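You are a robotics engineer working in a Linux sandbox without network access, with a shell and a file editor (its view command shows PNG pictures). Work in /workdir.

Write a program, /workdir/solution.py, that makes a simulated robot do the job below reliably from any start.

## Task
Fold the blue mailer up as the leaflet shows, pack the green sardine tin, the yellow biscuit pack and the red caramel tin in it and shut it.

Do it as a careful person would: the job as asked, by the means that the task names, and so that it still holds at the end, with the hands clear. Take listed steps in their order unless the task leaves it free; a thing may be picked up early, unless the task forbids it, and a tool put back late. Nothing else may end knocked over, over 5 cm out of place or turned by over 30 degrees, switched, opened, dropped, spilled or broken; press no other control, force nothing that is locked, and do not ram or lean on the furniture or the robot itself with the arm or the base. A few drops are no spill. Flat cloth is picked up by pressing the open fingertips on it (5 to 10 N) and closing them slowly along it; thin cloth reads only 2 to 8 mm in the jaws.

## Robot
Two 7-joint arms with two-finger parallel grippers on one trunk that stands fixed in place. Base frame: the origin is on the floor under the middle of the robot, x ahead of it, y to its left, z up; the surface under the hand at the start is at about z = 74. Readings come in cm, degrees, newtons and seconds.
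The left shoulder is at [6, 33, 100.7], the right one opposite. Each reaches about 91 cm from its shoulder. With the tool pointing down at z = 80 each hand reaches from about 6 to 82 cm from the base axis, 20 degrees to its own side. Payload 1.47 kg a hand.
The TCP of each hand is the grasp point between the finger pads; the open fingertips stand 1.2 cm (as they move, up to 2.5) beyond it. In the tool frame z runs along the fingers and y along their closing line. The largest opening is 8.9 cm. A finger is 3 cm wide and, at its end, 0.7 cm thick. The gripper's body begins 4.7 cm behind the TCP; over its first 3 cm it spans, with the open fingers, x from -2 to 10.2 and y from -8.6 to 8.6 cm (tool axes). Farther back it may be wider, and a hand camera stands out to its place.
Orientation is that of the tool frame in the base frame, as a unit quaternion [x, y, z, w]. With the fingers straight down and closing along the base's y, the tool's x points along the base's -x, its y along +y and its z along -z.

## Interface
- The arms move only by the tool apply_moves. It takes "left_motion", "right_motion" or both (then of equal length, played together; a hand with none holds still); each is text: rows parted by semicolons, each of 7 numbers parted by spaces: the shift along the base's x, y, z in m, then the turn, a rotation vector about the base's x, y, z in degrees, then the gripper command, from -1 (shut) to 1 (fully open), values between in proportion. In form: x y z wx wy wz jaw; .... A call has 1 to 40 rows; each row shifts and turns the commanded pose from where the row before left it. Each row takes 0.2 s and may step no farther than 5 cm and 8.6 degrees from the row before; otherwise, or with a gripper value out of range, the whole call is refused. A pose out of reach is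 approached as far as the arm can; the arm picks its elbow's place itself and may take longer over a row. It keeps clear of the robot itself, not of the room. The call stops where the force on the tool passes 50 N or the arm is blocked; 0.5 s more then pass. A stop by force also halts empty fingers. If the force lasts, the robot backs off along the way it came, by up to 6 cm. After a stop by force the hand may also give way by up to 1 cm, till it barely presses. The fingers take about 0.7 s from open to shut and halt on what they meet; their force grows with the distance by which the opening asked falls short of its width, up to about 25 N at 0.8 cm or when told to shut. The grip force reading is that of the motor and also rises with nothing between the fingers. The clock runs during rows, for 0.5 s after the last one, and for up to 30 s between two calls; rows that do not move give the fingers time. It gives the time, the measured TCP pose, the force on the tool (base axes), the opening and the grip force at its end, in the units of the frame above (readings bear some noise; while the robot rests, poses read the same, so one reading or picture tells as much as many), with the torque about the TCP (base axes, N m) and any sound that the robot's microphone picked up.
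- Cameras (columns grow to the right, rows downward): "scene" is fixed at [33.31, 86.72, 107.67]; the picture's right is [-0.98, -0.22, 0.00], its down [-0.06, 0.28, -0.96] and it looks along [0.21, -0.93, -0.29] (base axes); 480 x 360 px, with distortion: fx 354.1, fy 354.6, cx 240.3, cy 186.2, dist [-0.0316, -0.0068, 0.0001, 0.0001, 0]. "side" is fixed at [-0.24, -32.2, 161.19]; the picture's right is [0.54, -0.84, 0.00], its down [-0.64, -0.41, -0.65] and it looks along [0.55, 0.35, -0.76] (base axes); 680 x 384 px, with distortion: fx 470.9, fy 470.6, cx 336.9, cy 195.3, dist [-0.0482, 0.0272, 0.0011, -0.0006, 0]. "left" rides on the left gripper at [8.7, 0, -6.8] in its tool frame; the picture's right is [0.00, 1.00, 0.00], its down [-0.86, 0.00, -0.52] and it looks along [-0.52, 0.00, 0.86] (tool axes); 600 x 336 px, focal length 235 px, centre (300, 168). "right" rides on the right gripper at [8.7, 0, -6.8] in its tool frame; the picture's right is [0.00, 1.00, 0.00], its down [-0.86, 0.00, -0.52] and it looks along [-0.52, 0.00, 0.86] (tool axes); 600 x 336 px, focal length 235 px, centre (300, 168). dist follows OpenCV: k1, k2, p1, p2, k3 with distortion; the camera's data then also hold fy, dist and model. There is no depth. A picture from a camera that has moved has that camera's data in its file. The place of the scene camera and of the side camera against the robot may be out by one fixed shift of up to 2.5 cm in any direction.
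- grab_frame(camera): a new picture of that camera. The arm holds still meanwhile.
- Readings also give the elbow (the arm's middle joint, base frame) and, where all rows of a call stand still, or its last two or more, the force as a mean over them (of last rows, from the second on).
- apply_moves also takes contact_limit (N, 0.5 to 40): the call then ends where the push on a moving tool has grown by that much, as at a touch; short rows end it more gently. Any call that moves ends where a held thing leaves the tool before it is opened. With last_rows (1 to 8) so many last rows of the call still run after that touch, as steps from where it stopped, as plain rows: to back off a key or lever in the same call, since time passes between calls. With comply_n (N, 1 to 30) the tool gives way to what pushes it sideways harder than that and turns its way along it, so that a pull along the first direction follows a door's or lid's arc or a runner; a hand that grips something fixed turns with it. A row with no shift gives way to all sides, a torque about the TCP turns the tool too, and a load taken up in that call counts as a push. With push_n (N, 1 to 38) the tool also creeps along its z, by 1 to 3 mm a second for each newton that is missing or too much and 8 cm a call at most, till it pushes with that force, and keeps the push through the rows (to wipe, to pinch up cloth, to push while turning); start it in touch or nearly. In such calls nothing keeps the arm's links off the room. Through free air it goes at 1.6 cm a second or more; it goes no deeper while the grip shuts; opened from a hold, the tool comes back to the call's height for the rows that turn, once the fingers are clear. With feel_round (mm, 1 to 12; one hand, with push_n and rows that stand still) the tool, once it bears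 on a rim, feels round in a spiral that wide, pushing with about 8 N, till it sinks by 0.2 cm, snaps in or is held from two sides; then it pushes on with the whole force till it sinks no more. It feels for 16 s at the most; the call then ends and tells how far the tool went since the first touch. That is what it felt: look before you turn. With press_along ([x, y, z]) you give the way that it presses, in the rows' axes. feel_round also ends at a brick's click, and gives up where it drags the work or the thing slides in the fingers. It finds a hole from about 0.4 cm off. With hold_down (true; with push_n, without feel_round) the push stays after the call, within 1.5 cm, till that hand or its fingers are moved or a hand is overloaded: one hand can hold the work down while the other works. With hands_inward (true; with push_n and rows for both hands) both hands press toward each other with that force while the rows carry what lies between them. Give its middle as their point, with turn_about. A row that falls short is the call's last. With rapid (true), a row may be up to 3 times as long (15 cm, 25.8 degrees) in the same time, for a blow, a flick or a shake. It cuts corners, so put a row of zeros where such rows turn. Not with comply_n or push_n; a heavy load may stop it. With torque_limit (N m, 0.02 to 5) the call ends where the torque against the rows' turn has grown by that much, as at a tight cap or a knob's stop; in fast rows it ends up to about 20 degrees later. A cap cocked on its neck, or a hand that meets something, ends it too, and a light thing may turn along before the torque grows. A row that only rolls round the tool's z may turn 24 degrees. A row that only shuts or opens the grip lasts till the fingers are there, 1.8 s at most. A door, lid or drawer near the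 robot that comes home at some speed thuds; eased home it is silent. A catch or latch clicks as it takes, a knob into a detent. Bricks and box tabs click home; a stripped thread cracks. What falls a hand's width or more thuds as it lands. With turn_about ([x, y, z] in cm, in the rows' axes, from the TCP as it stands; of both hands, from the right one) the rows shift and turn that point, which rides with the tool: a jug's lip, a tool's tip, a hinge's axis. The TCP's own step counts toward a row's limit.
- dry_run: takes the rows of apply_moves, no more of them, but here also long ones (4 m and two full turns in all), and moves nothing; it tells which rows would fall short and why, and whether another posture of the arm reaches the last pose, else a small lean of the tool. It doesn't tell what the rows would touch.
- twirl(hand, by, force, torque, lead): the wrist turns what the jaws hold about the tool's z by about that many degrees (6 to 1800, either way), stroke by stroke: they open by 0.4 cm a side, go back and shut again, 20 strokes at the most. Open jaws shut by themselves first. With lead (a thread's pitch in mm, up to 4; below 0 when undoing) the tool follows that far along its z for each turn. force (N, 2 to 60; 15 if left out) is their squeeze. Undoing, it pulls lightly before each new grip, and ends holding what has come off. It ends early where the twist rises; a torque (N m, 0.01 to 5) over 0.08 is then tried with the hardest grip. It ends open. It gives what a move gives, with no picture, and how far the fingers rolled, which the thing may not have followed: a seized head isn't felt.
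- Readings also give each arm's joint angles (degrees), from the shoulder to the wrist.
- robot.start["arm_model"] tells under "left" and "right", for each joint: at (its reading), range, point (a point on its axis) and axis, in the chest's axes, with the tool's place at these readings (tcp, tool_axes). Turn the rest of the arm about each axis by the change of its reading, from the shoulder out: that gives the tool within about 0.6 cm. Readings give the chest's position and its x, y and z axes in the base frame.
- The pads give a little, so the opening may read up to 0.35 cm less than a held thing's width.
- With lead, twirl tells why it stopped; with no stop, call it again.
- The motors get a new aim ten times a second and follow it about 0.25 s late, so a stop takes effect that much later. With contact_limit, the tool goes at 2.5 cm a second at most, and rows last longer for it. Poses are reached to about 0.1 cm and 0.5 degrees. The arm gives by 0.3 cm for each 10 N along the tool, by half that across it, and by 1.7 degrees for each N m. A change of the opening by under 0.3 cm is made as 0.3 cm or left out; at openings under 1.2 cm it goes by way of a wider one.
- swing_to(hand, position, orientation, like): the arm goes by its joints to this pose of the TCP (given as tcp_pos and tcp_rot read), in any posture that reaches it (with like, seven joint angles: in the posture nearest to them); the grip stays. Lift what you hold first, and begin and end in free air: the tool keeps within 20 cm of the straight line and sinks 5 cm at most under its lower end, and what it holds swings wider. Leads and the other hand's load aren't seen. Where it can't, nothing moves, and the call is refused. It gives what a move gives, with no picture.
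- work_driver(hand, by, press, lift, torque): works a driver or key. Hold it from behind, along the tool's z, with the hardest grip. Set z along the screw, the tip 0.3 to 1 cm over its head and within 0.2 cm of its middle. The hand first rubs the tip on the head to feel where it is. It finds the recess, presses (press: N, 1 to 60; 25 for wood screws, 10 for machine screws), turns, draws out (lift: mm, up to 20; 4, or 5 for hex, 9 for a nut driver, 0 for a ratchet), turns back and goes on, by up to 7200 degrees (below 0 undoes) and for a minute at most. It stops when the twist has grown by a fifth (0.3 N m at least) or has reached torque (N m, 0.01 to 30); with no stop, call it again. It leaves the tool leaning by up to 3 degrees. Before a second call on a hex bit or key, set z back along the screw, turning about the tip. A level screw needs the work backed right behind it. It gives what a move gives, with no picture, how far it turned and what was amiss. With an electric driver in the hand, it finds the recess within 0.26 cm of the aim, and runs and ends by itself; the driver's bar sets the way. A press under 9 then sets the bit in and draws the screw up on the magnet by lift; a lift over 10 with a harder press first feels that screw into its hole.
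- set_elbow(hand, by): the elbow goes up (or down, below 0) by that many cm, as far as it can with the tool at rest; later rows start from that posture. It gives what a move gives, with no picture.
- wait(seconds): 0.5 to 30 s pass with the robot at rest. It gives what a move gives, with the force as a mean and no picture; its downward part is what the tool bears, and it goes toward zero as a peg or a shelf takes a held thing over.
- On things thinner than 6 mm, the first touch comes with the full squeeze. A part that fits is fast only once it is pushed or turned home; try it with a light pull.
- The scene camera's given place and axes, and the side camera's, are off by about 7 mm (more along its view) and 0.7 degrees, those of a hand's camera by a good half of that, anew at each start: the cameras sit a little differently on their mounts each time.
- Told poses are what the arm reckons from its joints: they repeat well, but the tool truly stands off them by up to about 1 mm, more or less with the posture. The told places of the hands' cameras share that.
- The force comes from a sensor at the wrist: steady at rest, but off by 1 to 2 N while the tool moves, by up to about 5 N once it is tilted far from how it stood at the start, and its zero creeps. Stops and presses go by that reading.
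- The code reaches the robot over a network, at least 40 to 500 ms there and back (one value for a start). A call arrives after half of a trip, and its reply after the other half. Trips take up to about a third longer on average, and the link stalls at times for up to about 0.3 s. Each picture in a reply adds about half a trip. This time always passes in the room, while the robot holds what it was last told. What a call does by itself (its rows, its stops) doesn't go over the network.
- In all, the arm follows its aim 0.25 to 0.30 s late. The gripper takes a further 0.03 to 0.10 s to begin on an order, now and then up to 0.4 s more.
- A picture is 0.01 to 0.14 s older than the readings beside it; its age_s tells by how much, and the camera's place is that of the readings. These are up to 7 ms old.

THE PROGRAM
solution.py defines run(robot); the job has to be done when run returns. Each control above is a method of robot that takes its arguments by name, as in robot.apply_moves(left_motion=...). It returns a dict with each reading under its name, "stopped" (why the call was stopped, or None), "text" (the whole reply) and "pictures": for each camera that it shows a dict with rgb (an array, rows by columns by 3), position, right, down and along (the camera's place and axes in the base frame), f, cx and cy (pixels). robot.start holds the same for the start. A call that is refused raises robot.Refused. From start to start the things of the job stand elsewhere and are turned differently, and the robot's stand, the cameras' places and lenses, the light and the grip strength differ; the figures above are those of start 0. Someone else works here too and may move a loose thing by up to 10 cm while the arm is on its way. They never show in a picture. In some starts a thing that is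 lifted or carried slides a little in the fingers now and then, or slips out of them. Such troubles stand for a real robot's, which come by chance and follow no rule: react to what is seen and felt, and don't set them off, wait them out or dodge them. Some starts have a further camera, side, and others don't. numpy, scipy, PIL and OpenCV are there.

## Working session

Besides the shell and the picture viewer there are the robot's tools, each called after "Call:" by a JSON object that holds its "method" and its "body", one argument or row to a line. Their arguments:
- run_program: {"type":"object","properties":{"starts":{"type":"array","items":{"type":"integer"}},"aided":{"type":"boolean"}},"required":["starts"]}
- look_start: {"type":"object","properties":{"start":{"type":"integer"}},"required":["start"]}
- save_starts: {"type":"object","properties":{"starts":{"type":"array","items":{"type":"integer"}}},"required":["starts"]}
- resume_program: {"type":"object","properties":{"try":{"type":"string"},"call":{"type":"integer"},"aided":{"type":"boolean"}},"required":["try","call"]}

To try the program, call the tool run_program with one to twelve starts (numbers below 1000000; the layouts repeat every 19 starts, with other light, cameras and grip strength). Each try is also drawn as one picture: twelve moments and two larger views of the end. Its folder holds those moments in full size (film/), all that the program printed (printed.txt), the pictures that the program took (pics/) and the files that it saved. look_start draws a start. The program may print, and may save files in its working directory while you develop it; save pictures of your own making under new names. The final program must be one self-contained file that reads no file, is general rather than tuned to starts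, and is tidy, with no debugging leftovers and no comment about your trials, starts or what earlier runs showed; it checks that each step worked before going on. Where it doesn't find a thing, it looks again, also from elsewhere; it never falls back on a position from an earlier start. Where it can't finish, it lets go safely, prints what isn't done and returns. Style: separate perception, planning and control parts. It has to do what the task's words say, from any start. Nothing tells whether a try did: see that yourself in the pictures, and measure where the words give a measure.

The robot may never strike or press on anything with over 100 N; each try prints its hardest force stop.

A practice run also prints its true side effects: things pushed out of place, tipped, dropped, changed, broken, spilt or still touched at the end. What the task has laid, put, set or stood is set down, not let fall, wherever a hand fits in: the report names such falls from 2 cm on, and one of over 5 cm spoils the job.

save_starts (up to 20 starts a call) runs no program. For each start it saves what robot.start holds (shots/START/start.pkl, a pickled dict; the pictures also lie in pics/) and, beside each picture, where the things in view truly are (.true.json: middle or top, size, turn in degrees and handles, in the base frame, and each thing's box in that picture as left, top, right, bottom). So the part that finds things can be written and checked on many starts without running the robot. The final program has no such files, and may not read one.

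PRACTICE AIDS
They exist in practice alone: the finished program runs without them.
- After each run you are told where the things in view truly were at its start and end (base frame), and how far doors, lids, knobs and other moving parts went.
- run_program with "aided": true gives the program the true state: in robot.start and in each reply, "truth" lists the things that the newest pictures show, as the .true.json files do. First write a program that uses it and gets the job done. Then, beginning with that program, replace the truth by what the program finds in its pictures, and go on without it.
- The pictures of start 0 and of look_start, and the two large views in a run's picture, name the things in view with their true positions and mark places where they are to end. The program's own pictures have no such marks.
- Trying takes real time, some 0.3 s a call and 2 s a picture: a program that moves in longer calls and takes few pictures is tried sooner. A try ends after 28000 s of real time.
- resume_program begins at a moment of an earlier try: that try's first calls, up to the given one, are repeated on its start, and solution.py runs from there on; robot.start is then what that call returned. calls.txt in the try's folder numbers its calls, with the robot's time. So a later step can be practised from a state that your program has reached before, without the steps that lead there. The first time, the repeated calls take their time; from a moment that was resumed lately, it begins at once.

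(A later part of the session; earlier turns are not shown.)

View /tmp/a.png

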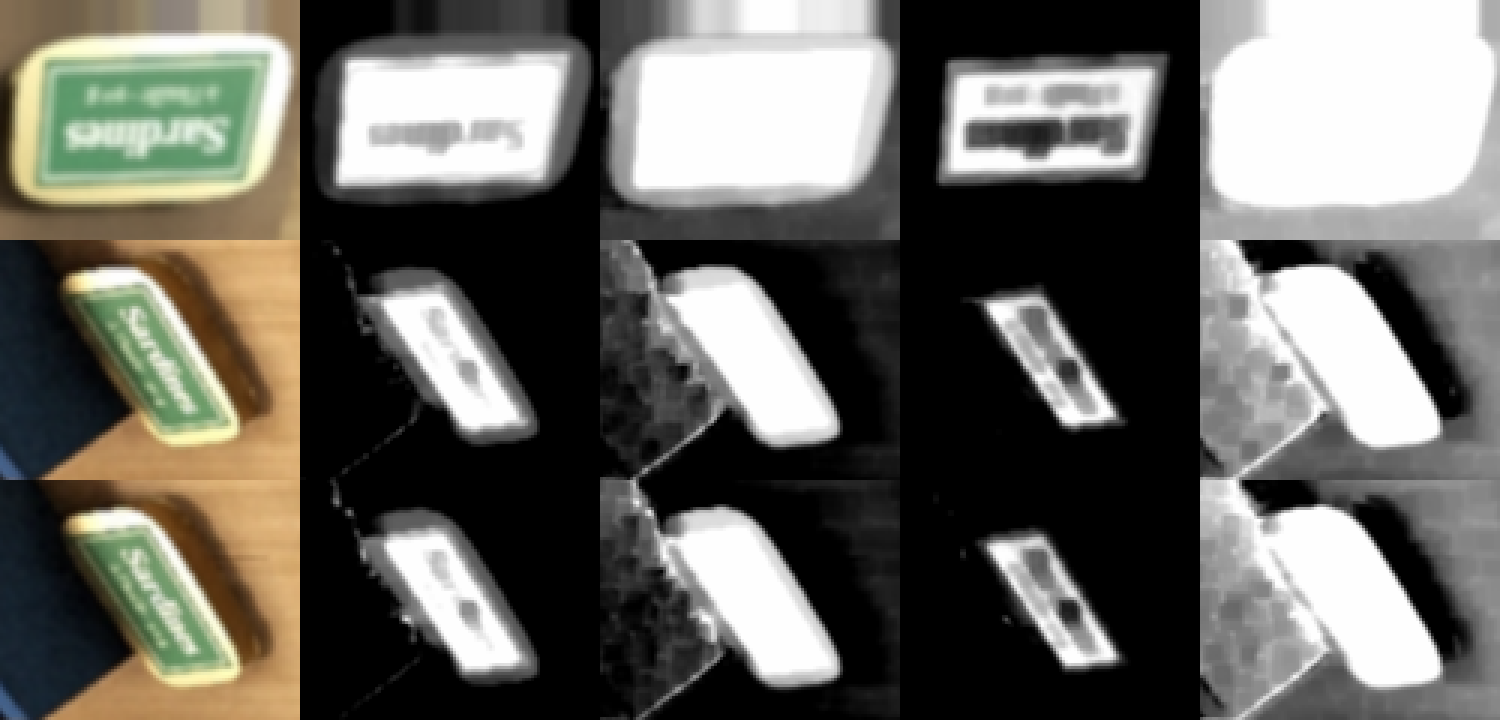

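```bash
cd /workdir; ls; wc -l src/*; cat B; cat src/0_geometry.py src/1_perception.py
```

```text
B
L
S
V
X
dev
geo_truth.py
ls_truth.py
pics
runs
shots
solution.py
src
start0
  199 src/0_geometry.py
  309 src/1_perception.py
  291 src/2_poses.py
  366 src/3_planning.py
  263 src/4_control.py
  621 src/5_job.py
 2049 total
#!/bin/bash
# B [until] [run step] : development build
cd /workdir
R=None; [ -n "$2" ] && R="('$(ls -d /workdir/runs/$2)', '$3')"
{ cat src/*.py dev/truth.py dev/harness.py; [ -f dev/extra.py ] && cat dev/extra.py; echo "UNTIL = '$1'"; echo "RESUME = $R"; } > solution.py
python3 -c "import ast;ast.parse(open('/workdir/solution.py').read())"
[ -n "$2" ] && { ls -d runs/$2; grep "==== $3" runs/$2/log.txt; }
true
"""Folds the mailer up from its flat blank, packs the three goods in it and shuts it.

Lengths are in cm, angles in degrees and forces in N. The mailer's frame lies on the table under the middle of its
floor, with X towards the right wall and Y towards the lid.

Parts: geometry (the shapes of the things), perception (fits these shapes to pictures), planning (hand poses and
where the mailer should stand for each stage), control (moves the arms) and the job (its steps and their checks).
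"""
import re
from collections import namedtuple
from contextlib import suppress
from copy import copy
from itertools import chain, islice, product

import cv2
import numpy as np
from scipy.spatial.transform import Rotation

# ======================================================================================================================
# Geometry
# ======================================================================================================================

SIDES = {'left': -1, 'right': 1}
TABLE_HEIGHT = 74.0


def vec(*values):
    return np.array(values, float)


def unit(v):
    return np.asarray(v, float) / np.linalg.norm(v)


def sin(angle):
    return np.sin(np.radians(angle))


def cos(angle):
    return np.cos(np.radians(angle))


def wrap(angle, period=360):
    return (angle + period / 2) % period - period / 2


def heading(azimuth):
    return vec(cos(azimuth), sin(azimuth), 0)


def azimuth_of(v):
    return np.degrees(np.arctan2(v[1], v[0]))


def rot_x(angle):
    c, s = cos(angle), sin(angle)
    return vec((1, 0, 0), (0, c, -s), (0, s, c))


def rot_y(angle):
    c, s = cos(angle), sin(angle)
    return vec((c, 0, s), (0, 1, 0), (-s, 0, c))


def rot_z(angle):
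    c, s = cos(angle), sin(angle)
    return vec((c, -s, 0), (s, c, 0), (0, 0, 1))


def rot(vector):
    """The rotation matrix of a rotation vector."""
    return cv2.Rodrigues(np.radians(vector, dtype=float))[0]


def rot_vector(matrix):
    return np.degrees(cv2.Rodrigues(np.ascontiguousarray(matrix))[0][:, 0])


UP = vec(0, 0, 1)

# A panel hangs on its parent at `origin`, turned by `turn` in the parent's plane. In its own frame x runs along that
# crease, y away from it and z out of the face that ends up inside. Outlines are convex.
Panel = namedtuple('Panel', 'name parent origin turn outline')


class Shape:
    """A tree of flat panels of one colour. Its state is a dict of x, y, z, yaw and each crease's angle.

    A `sided` shape is the top of a thing whose sides show the same colour where they are lit.
    """

    def __init__(self, colour, panels, thickness, rise, sided=False):
        self.colour, self.panels, self.half, self.rise, self.sided = colour, panels, thickness / 2, rise, sided
        self.names = [panel.name for panel in panels]
        self.outlines = [cv2.convexHull(np.float32(panel.outline))[:, 0].astype(float) for panel in panels]
        owners, points, normals, self.bounds = [], [], [], []
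        for index, outline in enumerate(self.outlines):
            edges = np.roll(outline, -1, 0) - outline
            outward = np.array([unit((dy, -dx)) for dx, dy in edges])
            self.bounds.append((outward, (outward * outline).sum(1)))
            for corner, edge, normal in zip(outline, edges, outward):
                count = max(1, round(np.linalg.norm(edge) / 0.7))
                points += [corner + edge * (k + 0.5) / count for k in range(count)]
                normals += [normal] * count
                owners += [index] * count
        self.owners, self.points, self.normals = np.array(owners), np.array(points), np.array(normals)

    def frames(self, state):
        """The rotations and origins of all panels' mid-planes in the base frame."""
        rotations, origins = [rot_z(state['yaw'])], [vec(state['x'], state['y'], state['z'] + self.rise)]
        for panel in self.panels[1:]:
            parent = self.names.index(panel.parent)
            origins.append(origins[parent] + rotations[parent][:, :2] @ panel.origin)
            rotations.append(rotations[parent] @ rot_z(panel.turn) @ rot_x(state[panel.name]))
        return np.array(rotations), np.array(origins)

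    def rim(self, state):
        """Points along all panels' outlines in the base frame."""
        rotations, origins = self.frames(state)
        return origins[self.owners] + np.einsum('nij,nj->ni', rotations[self.owners, :, :2], self.points)


def mirrored(points):
    return list(points) + [(-x, y) for x, y in points]


def mailer_panels():
    panels = [Panel('floor', None, None, 0, mirrored([(10.9, -6.65), (10.9, 6.65)])),
              Panel('front', 'floor', (0, -6.65), 180, mirrored([(10.5, -0.1), (10.5, 7.5)])),
              Panel('back', 'floor', (0, 6.65), 0, mirrored([(10.5, -0.1), (10.5, 7.5)])),
              Panel('lid', 'back', (0, 7.5), 0, mirrored([(9.7, -0.1), (9.7, 12.95)])),
              Panel('tuck', 'lid', (0, 12.95), 0,
                    mirrored([(9.25, -0.1), (9.25, 4.9), (8.95, 5.85), (8.25, 6.6), (7.25, 6.9)]))]
    ear = [(0.3, 0), (7.3, 0), (7.03, 3.8), (5.68, 6.25), (0.8, 6.25), (0.3, 5.8)]
    wing = [(0.1, 0), (12.37, 0), (10.07, 6.58), (5.85, 6.58), (3.8, 5.32), (2.03, 3.72), (0.7, 1.85)]
    for side, m in SIDES.items():
        panels += [
            Panel(f'{side} front ear', 'front', (-m * 10.5, 0), m * 90, [(m * x, y) for x, y in ear]),
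            Panel(f'{side} back ear', 'back', (m * 10.5, 0), -m * 90, [(-m * x, y) for x, y in ear]),
            Panel(f'{side} wing', 'lid', (m * 9.7, 0), -m * 90, [(-m * x, y) for x, y in wing]),
            Panel(f'{side} outer wall', 'floor', (m * 10.82, 0), -m * 90, mirrored([(6.8, -0.1), (6.8, 7.55)])),
            Panel(f'{side} wall top', f'{side} outer wall', (0, 7.51), 0, mirrored([(6.35, 0), (6.35, 0.69)])),
            Panel(f'{side} inner wall', f'{side} wall top', (0, 0.69), 0, mirrored([(6.35, 0), (6.05, 7.3)]))]
    return panels


MAILER = Shape('blue', mailer_panels(), thickness=0.3, rise=0.15)
FLAT = dict.fromkeys(MAILER.names[1:], 0.0)
PLACE = ('x', 'y', 'yaw')
GOOD_HEIGHT, BOARD_HEIGHT, FLOOR_HEIGHT = 2.0, 1.0, 0.3


def top_face(colour, outline, sided=True):
    return Shape(colour, [Panel('top', None, None, 0, outline)], 0, GOOD_HEIGHT, sided)


# The shape of a good is the coloured part of its top. The z of its state is that of its foot.
Good = namedtuple('Good', 'name length width rounding shape')
SARDINES = Good('green sardine tin', 10.2, 5.6, 0.6, top_face('green', mirrored([(4.3, -2.3), (4.3, 2.3)]), sided=False))
BISCUITS = Good('yellow biscuit pack', 11.0, 5.0, 0.0, top_face('yellow', mirrored([(5.5, -2.5), (5.5, 2.5)])))
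CARAMELS = Good('red caramel tin', 5.5, 5.5, 2.75, top_face('red', [2.75 * heading(a)[:2] for a in range(0, 360, 15)]))
GOODS = (SARDINES, BISCUITS, CARAMELS)


class Block(namedtuple('Block', 'x y yaw length width rounding top')):
    """A thing's footprint, a rectangle with round corners, and the height of its top."""

    def distance(self, points):
        """How far outside the footprint the points lie; below 0 inside it."""
        offsets = abs((points[..., :2] - (self.x, self.y)) @ rot_z(self.yaw)[:2, :2])
        beyond = offsets - vec(self.length, self.width) / 2 + self.rounding
        return np.linalg.norm(np.maximum(beyond, 0), axis=-1) + np.minimum(beyond.max(-1), 0) - self.rounding

    def outline(self):
        core = vec(self.length, self.width) / 2 - self.rounding
        points = [core * (along, across) + self.rounding * unit(way)
                  for along, across in product(np.linspace(-1, 1, 11), (-1, 1))
                  for way in ([(0, across)] if abs(along) < 1 else [(0, across), (along, across), (along, 0)])]
        return vec(*points) @ rot_z(-self.yaw)[:2, :2] + (self.x, self.y)


def footprint(good, state):
    return Block(state['x'], state['y'], state['yaw'], good.length, good.width, good.rounding, state['z'] + GOOD_HEIGHT)


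def is_round(good):
    return good.rounding == good.width / 2


def place_of(state):
    return vec(state['x'], state['y'], state['z'])


def relative(state, mailer):
    """A thing's state in the mailer's frame."""
    x, y, z = (place_of(state) - place_of(mailer)) @ rot_z(mailer['yaw'])
    return dict(x=x, y=y, z=z, yaw=state['yaw'] - mailer['yaw'])


# ======================================================================================================================
# Perception
# ======================================================================================================================

# For each colour: the contrast that shows it, as (more, less) of the channels; the ratio of their difference to their
# sum at which a pixel is undecided; and how far from that ratio it is sure.
COLOURS = {'blue': (lambda r, g, b: (b, r), 0.06, 0.2),
           'red': (lambda r, g, b: (r, g), 0.33, 0.1),
           'green': (lambda r, g, b: (g, np.maximum(r, b)), 0.02, 0.07),
           'yellow': (lambda r, g, b: (np.minimum(g, r), b), 0.38, 0.08)}

Fit = namedtuple('Fit', 'state mount support share')


class View:
    """A picture with its camera. `mount` corrects the told camera by a shift and a turn in its own axes."""

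    def __init__(self, picture, mount=np.zeros(6)):
        self.rgb = cv2.GaussianBlur(np.float32(picture['rgb']), (0, 0), 0.7)
        self.size = vec(*self.rgb.shape[1::-1])
        self.focal, self.centre = picture['f'], vec(picture['cx'], picture['cy']) - 0.5
        self.told_position = vec(*picture['position'])
        self.told_axes = vec(picture['right'], picture['down'], picture['along'])
        self.maps, self.strictness = {}, 0
        self.set_mount(mount)

    def stricter(self, by):
        """The same view, asking for that much purer colours."""
        view = copy(self)
        view.maps, view.strictness = {}, by
        return view

    def set_mount(self, mount):
        self.mount = mount
        self.position = self.told_position + mount[:3] @ self.told_axes
        self.axes = rot(mount[3:]) @ self.told_axes

    def in_camera(self, points):
        return (points - self.position) @ self.axes.T

    def pixels_of(self, seen):
        return self.centre + self.focal * seen[..., :2] / np.maximum(seen[..., 2:], 1e-3)

    def project(self, points):
        return self.pixels_of(self.in_camera(points))

    def on_plane(self, pixels, height):
        """Where the rays through these pixels meet a level plane."""
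        rays = np.c_[(pixels - self.centre) / self.focal, np.ones(len(pixels))] @ self.axes
        return self.position + rays * (height - self.position[2]) / np.minimum(rays[:, 2:], -1e-3)

    def shows(self, pixels, border=0):
        return ((pixels >= border) & (pixels <= self.size - 1 - border)).all(-1)

    def colour(self, name):
        """Two maps of a colour: a vote from -1 (not it) to 1 (it), and its contrast, which mixes linearly."""
        if name not in self.maps:
            channels, undecided, sure = COLOURS[name]
            more, less = channels(*cv2.split(self.rgb))
            contrast = more - less - (undecided + self.strictness) * (more + less + 12)
            if name != 'blue':
                contrast = cv2.morphologyEx(contrast, cv2.MORPH_CLOSE, np.ones((5, 5), np.uint8))
            self.maps[name] = np.clip(contrast / (more + less + 12) / sure, -1, 1), contrast
        return self.maps[name]


def sample(image, pixels):
    return cv2.remap(image, np.float32(pixels), None, cv2.INTER_LINEAR)


def clip_near(polygon, near=2.0):
    """The part of a polygon (camera axes) that lies in front of the camera."""
    if polygon[:, 2].min() >= near:
        return polygon
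    kept = []
    for a, b in zip(polygon, np.roll(polygon, -1, 0)):
        if a[2] >= near:
            kept.append(a)
        if (a[2] >= near) != (b[2] >= near):
            kept.append(a + (b - a) * (near - a[2]) / (b[2] - a[2]))
    return np.array(kept)


def silhouette(shape, state, view):
    """The pixels that the shape covers in its own colour."""
    mask = np.zeros(view.rgb.shape[:2], np.uint8)
    for R, origin, outline in zip(*shape.frames(state), shape.outlines):
        lift = R[:, 2] * shape.half * np.sign((view.position - origin) @ R[:, 2])
        seen = clip_near(view.in_camera(origin + lift + outline @ R[:, :2].T))
        if len(seen) > 2:
            cv2.fillConvexPoly(mask, cv2.convexHull(np.int32(16 * view.pixels_of(seen))), 1, shift=4)
    return mask


def agreement(shape, state, views):
    """The sum of the colour's votes over all pixels that the shape covers."""
    total = 0.0
    for view in views:
        mask = silhouette(shape, state, view)
        total += cv2.mean(view.colour(shape.colour)[0], mask)[0] * cv2.countNonZero(mask)
    return total


def climb(shape, state, views, steps=(4, 2, 1, 0.5)):
    """Shifts and turns the shape for as long as it covers its colour better."""
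    best = agreement(shape, state, views)
    for step in steps:
        before = None
        while best != before:
            before = best
            for (key, scale), sign in product((('x', 1), ('y', 1), ('yaw', 2.5)), (1, -1)):
                moved = {**state, key: state[key] + sign * scale * step}
                score = agreement(shape, moved, views)
                if score > best:
                    state, best = moved, score
    return best, state


def scan_crease(state, views, crease, angles):
    """The crease's angle that explains the pictures best; where they leave it open, the one nearest the expected."""
    def merit(angle):
        return agreement(MAILER, {**state, crease: angle}, views) - 2 * abs(angle - state[crease])
    return {**state, crease: float(max(angles, key=merit))}


def first_hits(shape, state, eye, targets, skip):
    """How far each ray from the eye gets before it meets a panel, in parts of the way to its target."""
    rays, nearest = targets - eye, np.full(len(targets), np.inf)
    for index, (R, origin, (outward, limits)) in enumerate(zip(*shape.frames(state), shape.bounds)):
        start, way = (eye - origin) @ R, rays @ R
        part = -start[2] / (way[:, 2] + 1e-12)
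        inside = ((start[:2] + part[:, None] * way[:, :2]) @ outward.T <= limits).all(1)
        nearest = np.where(inside & (part > 0) & (skip != index), np.minimum(nearest, part), nearest)
    return nearest


class Contour:
    """The points of a shape's outline that a view should show against another colour, and where it does."""

    def __init__(self, shape, state, view, reach):
        self.shape, self.view = shape, view
        rotations, origins = (part[shape.owners] for part in shape.frames(state))
        middle = shape.rim(state)
        normal = rotations[:, :, 2]
        outward = np.einsum('nij,nj->ni', rotations[:, :, :2], shape.normals)
        self.lift = np.sign(((view.position - middle) * normal).sum(1)) * shape.half
        edge = middle + normal * self.lift[:, None]
        pixels = view.project(edge)
        tangent = view.project(edge + 0.1 * np.cross(normal, outward)) - pixels
        across = tangent[:, ::-1] * (1, -1) / (np.linalg.norm(tangent, axis=1, keepdims=True) + 1e-9)
        spread = ((view.project(edge + 0.1 * outward) - pixels) * across).sum(1)
        across *= np.sign(spread)[:, None]
        usable = view.shows(pixels, 4) & (view.in_camera(edge)[:, 2] > 3) & (abs(spread) > 0.1)
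        usable &= sample(silhouette(shape, state, view), (pixels + 2.5 * across)[None])[0] == 0
        usable &= first_hits(shape, state, view.position, middle - 0.2 * outward, shape.owners) > 0.98
        if shape.sided and reach > 3:
            usable &= ((view.position - middle) * outward).sum(1) < 0
        self.chosen = np.flatnonzero(usable)
        self.expected = len(self.chosen)
        self.across, self.found = across[usable], pixels[usable]
        if self.expected:
            self.search(reach)

    def search(self, reach):
        """Moves each point along its normal to the nearest place where the colour ends, or drops it."""
        offsets = np.arange(-reach - 3, reach + 3.5, 0.5)
        lines = self.found[:, None] + offsets[:, None] * self.across[:, None]
        votes, contrast = (sample(image, lines) for image in self.view.colour(self.shape.colour))
        votes[~self.view.shows(lines)] = np.nan
        step = np.nan_to_num(np.minimum(votes[:, :-12], votes[:, 2:-10]) - votes[:, 10:-2], nan=-2)
        best = np.argmax(np.minimum(step, 1.5) - 0.02 * abs(offsets[6:-6]), 1)
        rows = np.arange(len(best))
        window = contrast[rows[:, None], best[:, None] + np.arange(13)]
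        slopes = np.maximum(window[:, :-1] - window[:, 1:], 0) ** 2 + 1e-6
        offset = offsets[best] + slopes @ (np.arange(12) + 0.5) / 2 / slopes.sum(1)
        clear = (step[rows, best] > 1.25) & (votes[rows, best + 2] > 0.4)
        self.chosen, self.across = self.chosen[clear], self.across[clear]
        self.found = self.found[clear] + offset[clear, None] * self.across

    def misses(self, rotations, origins):
        """How many pixels the outline is off at each point."""
        owners = self.shape.owners[self.chosen]
        local = np.c_[self.shape.points[self.chosen], self.lift[self.chosen]]
        edge = origins[owners] + np.einsum('nij,nj->ni', rotations[owners], local)
        return ((self.view.project(edge) - self.found) * self.across).sum(1)


def refine(shape, state, views, spreads, calibrate=False):
    """Fits the outline to the colour's edges. `spreads` tells which values are free, and how uncertain.

    With `calibrate` the views' common camera mount is fitted as well.
    """
    keys = list(spreads)
    prior, spread = vec(*(state[key] for key in keys)), vec(*spreads.values())
    if calibrate:
        prior, spread = np.r_[prior, np.zeros(6)], np.r_[spread, [0.4] * 6]

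    def unpack(values):
        for view in views if calibrate else ():
            view.set_mount(values[-6:])
        return {**state, **dict(zip(keys, values.tolist()))}

    def misses(values):
        frames = shape.frames(unpack(values))
        return np.concatenate([contour.misses(*frames) for contour in contours])

    values = prior
    for reach, scale in ((12, 5), (8, 3), (5, 1.5), (3, 0.8), (3, 0.8)):
        contours = [Contour(shape, unpack(values), view, reach) for view in views]
        off = misses(values)
        slopes = np.array([(misses(values + nudge) - off) / 0.01 for nudge in 0.01 * np.eye(len(values))]).T
        change = np.zeros(len(values))
        for _ in range(4):
            weights = 0.5 / (scale ** 2 + (off + slopes @ change) ** 2)
            change = np.linalg.solve((slopes.T * weights) @ slopes + np.diag(spread ** -2),
                                     (prior - values) / spread ** 2 - (slopes.T * weights) @ off)
        values = values + change
    support = int((abs(misses(values)) < 1.5).sum())
    return Fit(unpack(values), views[0].mount, support, support / max(1, sum(c.expected for c in contours)))


def table_map(view, image, xs, ys, height):
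    """An image of the view resampled onto the table's plane, rows along x; nan where the view doesn't reach."""
    seen = view.in_camera(np.stack(np.broadcast_arrays(xs[:, None], ys[None], height), -1))
    pixels = view.pixels_of(seen)
    return np.where(view.shows(pixels) & (seen[..., 2] > 1), sample(image, pixels), np.nan)


def find_mailer(views, state, sweep):
    """Searches the whole table for the mailer, folded as in `state` and turned from it by up to `sweep`.

    Gives its rough state, or None.
    """
    xs, ys = np.arange(12.0, 90), np.arange(-70.0, 80)
    votes = np.nansum([table_map(view, view.colour('blue')[0], xs, ys, state['z']) for view in views], 0)
    count, _, stats, centres = cv2.connectedComponentsWithStats(np.uint8(votes > 0.5))
    if count < 2 or stats[1:, cv2.CC_STAT_AREA].max() < 100:
        return None
    column, row = centres[1 + stats[1:, cv2.CC_STAT_AREA].argmax()]
    seeds = [{**state, 'x': xs[0] + row, 'y': ys[0] + column, 'yaw': state['yaw'] + turn}
             for turn in range(-sweep, sweep + 1, 30)]
    best = max((climb(MAILER, seed, views, (4, 2)) for seed in seeds), key=lambda result: result[0])
    return climb(MAILER, best[1], views, (1, 0.5))[1]


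def track_mailer(views, state, doubts):
    """Fits the mailer to the views, beginning with the expected state. The creases in doubt may be at any angle."""
    def fitted(state):
        off_the_table = MAILER.frames(state)[0][:, 2, 2] < 0.999
        spreads = {name: 4 for name, raised in zip(MAILER.names, off_the_table) if raised}
        return refine(MAILER, state, views, {**spreads, **dict.fromkeys(doubts, 10), 'x': 1, 'y': 1, 'yaw': 3})

    def scanned(state):
        for crease in doubts * min(2, len(doubts)):
            state = scan_crease(state, views, crease, np.arange(0, 104, 4))
        return state

    fits = [fitted(scanned(state))]
    if doubts and fits[0].share < 0.6:
        fits.append(fitted(state))
    if max(fit.share for fit in fits) < 0.6:
        fits.append(fitted(scanned(climb(MAILER, state, views)[1])))
    return max(fits, key=lambda fit: fit.support)


def blobs_like(shape, view, height):
    """Rough states for the patches of the shape's colour that have about its size."""
    size = np.sort(np.ptp(shape.outlines[0], axis=0))
    blobs = cv2.findContours(np.uint8(view.colour(shape.colour)[0] > 0), cv2.RETR_EXTERNAL, cv2.CHAIN_APPROX_SIMPLE)[0]
    for blob in sorted(blobs, key=cv2.contourArea, reverse=True)[:6]:
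        corners = view.on_plane(blob[:, 0], height + shape.rise)[:, :2]
        (x, y), sides, angle = cv2.minAreaRect(np.float32(corners))
        if (0.6 * size < np.sort(sides)).all() and (np.sort(sides) < 1.3 * size + 3).all() and np.hypot(x, y) < 95:
            yield dict(x=x, y=y, z=height, yaw=angle if sides[0] > sides[1] else angle + 90)


def find_good(good, view, heights, expected=None):
    """Searches a view for a good whose foot is at one of these heights. Gives its state, or None."""
    shape, fits = good.shape, []
    for variant in map(view.stricter, (0, -0.07, 0.07, -0.13)):
        seeds = [seed for z in heights for seed in blobs_like(shape, variant, z)]
        for seed in seeds + [{**expected, 'z': z} for z in heights if expected]:
            seed = climb(shape, seed, [variant], (1, 0.5, 0.25))[1]
            fit = refine(shape, seed, [variant], dict(x=2, y=2, yaw=10))
            mask = silhouette(shape, fit.state, variant)
            own, yellow = (cv2.mean(variant.colour(name)[0], mask)[0] for name in (shape.colour, 'yellow'))
            filled = own > 0.25 and not (shape.colour == 'green' and yellow > 0)
            if filled and fit.share > 0.4 and fit.support > 0.3 * len(shape.points):
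                fits.append(fit)
        if any(fit.share > 0.7 for fit in fits):
            break
    return max(fits, key=lambda fit: fit.support).state if fits else None


def find_table_edge(views, state):
    """The x of the table's front edge: the line across the pictures from which on they show bright wood."""
    xs, ys = np.arange(12, state['x'] - 3, 0.25), state['y'] + np.arange(-45.0, 46)
    steps = []
    for view in views:
        blue = view.colour('blue')
        near_blue = cv2.dilate(np.uint8(blue[0] > 0), np.ones((5, 5), np.uint8)) > 0
        wood = np.where(near_blue, np.nan, np.log(np.maximum(view.rgb[..., 0] - view.rgb[..., 2], 0) + 10))
        strip = table_map(view, np.float32(wood), xs, ys, state['z'])
        steps.append(strip[6:] - strip[:-6])
    steps = np.concatenate(steps, 1)
    merit = np.nansum(np.clip(steps, -0.6, 0.6), 1) / (np.isfinite(steps).sum(1) + 20)
    return xs[3 + merit.argmax()] if merit.max() > 0.15 else None
```

```bash
cd /workdir; cat src/2_poses.py
```

```text
# ======================================================================================================================
# Planning: hand poses. They are given for the right hand in the mailer's frame; the left hand takes their mirror image.
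# ======================================================================================================================

Pose = namedtuple('Pose', 'position rotation width')
OPEN = 8.87
FINGER = 0.65
X, Y = vec(1, 0, 0), vec(0, 1, 0)
GATE = vec(26, -10, 22)
LID_CREASE = vec(0, 6.65, 7.65)


class Frame:
    """The mailer's frame as one hand uses it."""

    def __init__(self, state, side):
        self.origin = place_of(state)
        self.axes = rot_z(state['yaw']) * (SIDES[side], 1, 1)
        self.flip = (1, SIDES[side], 1)

    def to_base(self, pose):
        return Pose(self.origin + self.axes @ pose.position, self.axes @ pose.rotation * self.flip, pose.width)

    def to_local(self, pose):
        return Pose((pose.position - self.origin) @ self.axes, self.axes.T @ pose.rotation * self.flip, pose.width)


def tip_length(width):
    """How far the fingertips stand beyond the TCP at this opening."""
    return np.sqrt(5.5 ** 2 - (width / 2 - 0.9) ** 2) - 2.99


def tips_of(pose):
    return pose.position + pose.rotation[:, 2] * tip_length(pose.width)


def downward(camera, lean=0, towards=0):
    """The fingers down, the camera at this azimuth, the hand leaning towards another."""
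    return rot(lean * heading(towards + 90)) @ rot_z(camera - 180) @ np.diag([-1.0, 1.0, -1.0])


def fingers_at(point, rotation, width=0.0, pad=None, inset=(0, 0)):
    """The pose with the middle between the fingertips at a point.

    With `pad`, a direction, the tip of the finger on that side is there instead, or the spot `inset` across and up it.
    """
    offset = vec(0, 0, tip_length(width) - inset[1])
    if pad is not None:
        offset[1] = np.sign(rotation[:, 1] @ pad) * (width / 2 + inset[0])
    return Pose(vec(*point) - rotation @ offset, rotation, width)


def shifted(pose, by, width=None):
    return Pose(pose.position + by, pose.rotation, pose.width if width is None else width)


def over_box(x, y, z, width=0.0):
    """The attitude in which a hand fits into the box: the jaws across it, the camera over the front wall."""
    return fingers_at((x, y, z), downward(270), width)


def at_gate(pose):
    """The same attitude at the spot beside the mailer where a hand is free to turn."""
    return fingers_at(GATE, pose.rotation, pose.width)


def lookouts():
    return [fingers_at(point, downward(camera), OPEN) for point, camera in (
        ((22, -8, 26), 285), ((22, -8, 26), 255), ((26, -4, 26), 0), ((16, -10, 30), 255), ((30, -8, 20), 340))]


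def side_lookouts():
    """Over the table beside the box, where a good lands that slips out on its way in."""
    return [fingers_at(point, downward(camera), OPEN) for point, camera in (((24, -10, 24), 270), ((26, -4, 26), 0))]


def floor_press(stage):
    """Fingers over the blank, ready to press it on the table without being in the other hand's way."""
    return {'drag': fingers_at((14.6, 0, 1.5), downward(180), OPEN),
            'front': fingers_at((0, 3, 1.5), downward(90, 35)),
            'back': fingers_at((3, 0, 1.5), downward(180, 25)),
            'side': fingers_at((22.5, 0, 1.5), downward(0), OPEN)}[stage]


# A flat panel is pried up by a pad that presses on its free edge and follows the arc round its crease.
Pry = namedtuple('Pry', 'edge normal away radius angles push camera width lean')
PRY_FRONT = Pry(vec(6.5, -14.15, 0), 270, 270, 7.5, (0, 4, 8, 12, 16, 20, 25, 30, 35), 11, 0, OPEN, 3)
PRY_BACK = Pry(vec(12, 25.85, 0), 71.6, 90, 19.2, (0, 3, 7, 12, 18, 25, 33, 42), 6, 161.6, OPEN, 3)
PRY_SIDE = Pry(vec(26.35, 0, 0), 0, 0, 7.7, (0, 6, 13, 20, 28, 37, 47, 58), 8, 270, 7.0, 4)


def pry_turn(pry, angle):
    return rot(angle * heading(pry.away - 90))


def pry_pose(pry, angle, depth, height):
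    """The pad `depth` into the edge of the panel at this angle."""
    arm, normal = pry.radius * heading(pry.away), heading(pry.normal)
    point = pry.edge - arm + pry_turn(pry, angle) @ (arm - depth * normal) + height * UP
    return fingers_at(point, downward(pry.camera, pry.lean, pry.normal), pry.width, pad=normal)


def pry_outline(pry):
    return [pry_pose(pry, 0, -0.7, 12), pry_pose(pry, 0, -0.7, 0), pry_pose(pry, pry.angles[-1], 0, 0)]


def front_push(angle):
    """The outer fingertip behind the front wall. While that is low, its edge rides up the pad ahead of this angle."""
    radius, lean = np.interp(angle, (4, 9, 65), (6.9, 6.35, 4.75)), np.interp(angle, (55, 100), (20, 0))
    point = vec(6.5, -6.65, 0.15) + rot_x(-angle) @ (0, -radius, -0.15)
    return fingers_at(point, downward(0, lean, 270), 5, pad=-Y)


def front_fold(top):
    """The way under the pried front wall, the sweep that folds it to `top`, and the way out."""
    entry = [fingers_at((6.5, -15.3, z), downward(0, 20, 270), 5, pad=-Y) for z in (4, 0.45)]
    arc = [front_push(angle) for angle in (4, *np.linspace(9, top, 20))]
    return entry, arc, [front_push(angle) for angle in (125, 105, 85, 70)] + [shifted(front_push(70), 9 * UP)]


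def front_hold(angle=90):
    """Open jaws come down over the front wall, which stands at about this angle, and shut on it upright."""
    over = -6.65 - 6 * cos(angle)
    return [fingers_at((6.5, y, z), downward(0), width) for y, z, width in (
        (over, 14, 5.5), (over, 4.95, 5.5), (-6.65, 4.95, 2.5), (-6.65, 4.95, 0))]


def lid_shovel(angle, x=12.6):
    """From the side, the lower finger under the lid's wing while back wall and lid stand at this angle."""
    along, normal = vec(0, cos(angle), sin(angle)), vec(0, -sin(angle), cos(angle))
    dip, skew = np.interp(angle, (0, 60), (36, 0)), np.interp(angle, (0, 80), (0, 28))
    z = -(cos(dip) * (cos(skew) * X + sin(skew) * along) + sin(dip) * normal)
    y = unit(normal - (normal @ z) * z)
    point = vec(x, 6.65, 0.15) + 16.5 * along + np.interp(angle, (0, 30), (0.8, -0.15)) * normal
    return fingers_at(point, np.c_[np.cross(y, z), y, z], np.interp(angle, (20, 70), (OPEN, 1.6)), pad=-normal)


EAR_ATTITUDE = downward(270, 55)


def ear_push(end, angle, radius, height=1.7, gap=0.0):
    """Shut fingers behind the front (end -1) or back (+1) ear at this angle."""
    along, behind = vec(cos(angle), -end * sin(angle), 0), vec(sin(angle), end * cos(angle), 0)
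    stand_off = 0.15 + gap + 0.37 * abs(behind[0]) + 1.6 * abs(behind[1])
    return fingers_at(vec(10.5, 7.15 if end > 0 else -6.65, height) + radius * along + stand_off * behind, EAR_ATTITUDE)


def ear_fold(end, top):
    """The way to the ear, the arc that folds it to `top` and the way out."""
    behind = ear_push(end, 0, 4.3, gap=2)
    entry = [shifted(behind, 12 * UP), behind] if end < 0 else [
        fingers_at((19.5, 0, 2.5), EAR_ATTITUDE), ear_push(end, 0, 9, 2.5, 2), behind]
    arc = [ear_push(end, a, np.interp(a, (80, 135), (4.3, 4.9))) for a in np.linspace(0, top, 13)]
    return entry, arc, [arc[-3], arc[-5], fingers_at((15, 2 * end, 2), EAR_ATTITUDE)]


def in_section(angle):
    """A direction in the upright plane through both side walls."""
    return vec(cos(angle), 0, sin(angle))


def side_raise():
    """One finger goes under the pried side, lifts it up and lets it back part way."""
    def under(outer, inner, radius, lean):
        point = (vec(10.82, 0, 0.15) + 8.2 * in_section(outer) + radius * in_section(outer + inner)
                 + 0.15 * in_section(outer + inner - 90))
        return fingers_at(point, downward(270, lean), 5, pad=X)
    entry = [under(0, 30, 10.5, 15), under(0, 5, 8.6, 25)]
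    lift = [under(0, 7, 6.8, 25), under(0, 18, 5.7, 25), under(0, 35, 4.8, 25)]
    lift += [under(angle, 40, 4.3, np.interp(angle, (15, 40), (25, 0))) for angle in range(10, 81, 10)]
    return entry, lift, [under(60, 30, 5, 0), fingers_at((18, 0, 18), downward(270), 5)]


def wall_push(outer, inner, radius, lean, width):
    """The leading fingertip on the inner wall; `inner` is that wall's angle against the outer one."""
    behind = in_section(outer + inner - 90)
    point = (vec(10.82, 0, 0.15) + 7.51 * in_section(outer) + 0.69 * in_section(outer + inner / 4)
             + radius * in_section(outer + inner) + 0.15 * behind)
    by_its_back = in_section(180 - lean) @ behind < 0
    return fingers_at(point, downward(270, lean), width, pad=-X, inset=(FINGER * by_its_back, 0))


def side_roll():
    """The way behind the raised side and the roll over the ears.

    The fingertip keeps sliding towards the inner wall's crease. Its friction then bends that crease and not the one
    before the wall's top, so that the tabs swing in clear of the floor.
    """
    entry = [fingers_at((28, 0, z), downward(270, 20)) for z in (17, 4.5)]
    roll = [wall_push(a, np.interp(a, (30, 80), (20, 38)), 6.3, 20, np.interp(a, (45, 90), (0, OPEN)))
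            for a in range(10, 91, 10)]
    for a in range(50, 171, 10):
        radius, lean = np.interp(a, (40, 90, 150, 170), (6.3, 5.3, 4.4, 3.9)), np.interp(a, (90, 140), (20, 0))
        width = (1 + radius * sin(a) + np.interp(a, (70, 90, 125), (5, 1.8, 0))) / cos(lean)
        roll.append(wall_push(np.interp(a, (90, 100), (91, 90)), a, radius, lean, min(OPEN, width)))
    return entry, roll


def round_wall(height, width):
    """The jaws round the middle of the double side wall, their tips at this height."""
    return over_box(10.45, 0, height, width)


def ear_press(angle, above=0.0):
    """A fingertip on the top edge of the back ear while the back wall stands at this angle."""
    point = (10.9, 3.07 - 3.2 * sin(angle) + 7.15 * cos(angle), 0.15 + 7 * sin(angle) + 3.2 * cos(angle) + above)
    return fingers_at(point, downward(0), 6.5)


def wall_hold():
    """Open jaws come down over the finished side wall and shut on it."""
    return [over_box(10.47, -2.5, z, width) for z, width in ((14, 4), (4.2, 4), (4.2, 0))]


def wing_push(angle, radius, gap=0.0, above=0.0):
    """Shut fingers, nearly upright, behind the wing of the standing lid."""
    along, behind = vec(cos(angle), -sin(angle), 0), vec(sin(angle), cos(angle), 0)
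    R = rot_x(np.interp(angle, (20, 130), (0, 32))) @ downward(270, 12)
    stand_off = 0.15 + gap + 1.6 * abs(behind @ R[:, 0]) + FINGER * abs(behind @ R[:, 1])
    return fingers_at(vec(9.7, 6.85, 13.4 + above) + radius * along + stand_off * behind, R)


def wing_fold(top):
    entry = [fingers_at((21, 0, 23), downward(270, 12)), wing_push(0, 6.5, 2.5, 9), wing_push(0, 5.2, 2.5)]
    arc = [wing_push(a, np.interp(a, (0, 60, 150), (5.2, 4.6, 5.0))) for a in np.linspace(0, top, 19)]
    return entry, arc, arc[-2:9:-2] + [wing_push(85, 4.5, 2), wing_push(70, 4.5, 8, 6)]


def along_lid(angle):
    return vec(0, -sin(angle), cos(angle))


def off_lid(angle):
    return vec(0, cos(angle), sin(angle))


def tuck_fork(angle, roll, width, x=6.0):
    """From the side, the jaws as a fork round the tuck flap of the standing lid."""
    across = -along_lid(roll)
    point = LID_CREASE + vec(x, 0.15, 12.95) + 4 * along_lid(angle)
    return fingers_at(point, np.c_[across, np.cross(-X, across), -X], width)


def tuck_fold(top):
    arc = [tuck_fork(a, a + 17, 1.3) for a in np.linspace(13, top, 14)]
    entry = [tuck_fork(0, 30, 4.5, 22), tuck_fork(0, 30, 4.5)]
    return entry, arc, arc[-2:6:-1] + [tuck_fork(58, 62, 4), tuck_fork(58, 62, 4), tuck_fork(58, 62, 4, 22)]


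def straddle(lid, tuck, lean, slack):
    """From above, one fingertip on the tuck flap and the other on the lid."""
    edge = LID_CREASE + 12.95 * along_lid(lid)
    front = edge + 3.8 * along_lid(lid + tuck) + 0.15 * off_lid(lid + tuck)
    rearward = rot_x(lean) @ Y
    to_lid = (0.15 - (front - LID_CREASE) @ off_lid(lid)) / (rearward @ off_lid(lid))
    width = min(OPEN, max(to_lid, (edge - front) @ rearward + 0.3) + slack)
    return fingers_at(front, rot_x(lean) @ downward(0), width, pad=-rearward)


def lid_press(angle, lean=0, width=OPEN):
    point = LID_CREASE + 7.2 * along_lid(angle) + 0.15 * off_lid(angle)
    return fingers_at(point, rot_x(lean) @ downward(0), width, pad=Y)


def lid_shut(start=0):
    """The way over the lid, the swing that steers the tuck flap in behind the front wall, and the press home."""
    swing = [straddle(max(lid, start), *stage) for lid, *stage in (
        (0, 25, 0, 4), (0, 55, 0, 2.8), (2, 70, 0, 2), (5, 85, 0, 1.6), (10, 98, 0, 1), (20, 108, 0, 0.3),
        (30, 116, 0, 0), (40, 121, 3, 0), (50, 121, 8, 0), (56, 120, 11, 0), (62, 117, 14, 0), (68, 108, 17, 0))]
    entry = [fingers_at((18, -3, 29), downward(0), 7), shifted(swing[0], 5 * UP), swing[0]]
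    return entry, swing[1:], [lid_press(69, 8, 7.5)] + [lid_press(angle) for angle in (70, 76, 82, 87, 90, 92)]


def wall_press(lean=27):
    """Both fingertips on their way to the outer edge of the side wall's top, the hand leaning out of the lid's way."""
    return [fingers_at(point, downward(0, lean), 8) for point in ((15.7, -0.5, 13.8), (11.7, -0.5, 8.8))]


def lid_lookout():
    """Before the standing lid, from where both wings are seen against the table."""
    return over_box(0, -3.5, 17)


def hand_corners(pose):
    """The outermost points of the fingers and of the gripper's body."""
    half = pose.width / 2
    corners = [(x, side * y, z) for side in (-1, 0, 1) for xs, y, z in (
        ((-1.5, 1.5), half + FINGER, tip_length(pose.width)), ((-2, 4, 10.2), half + 4.2, -4.7)) for x in xs]
    return pose.position + vec(*corners) @ pose.rotation.T
```

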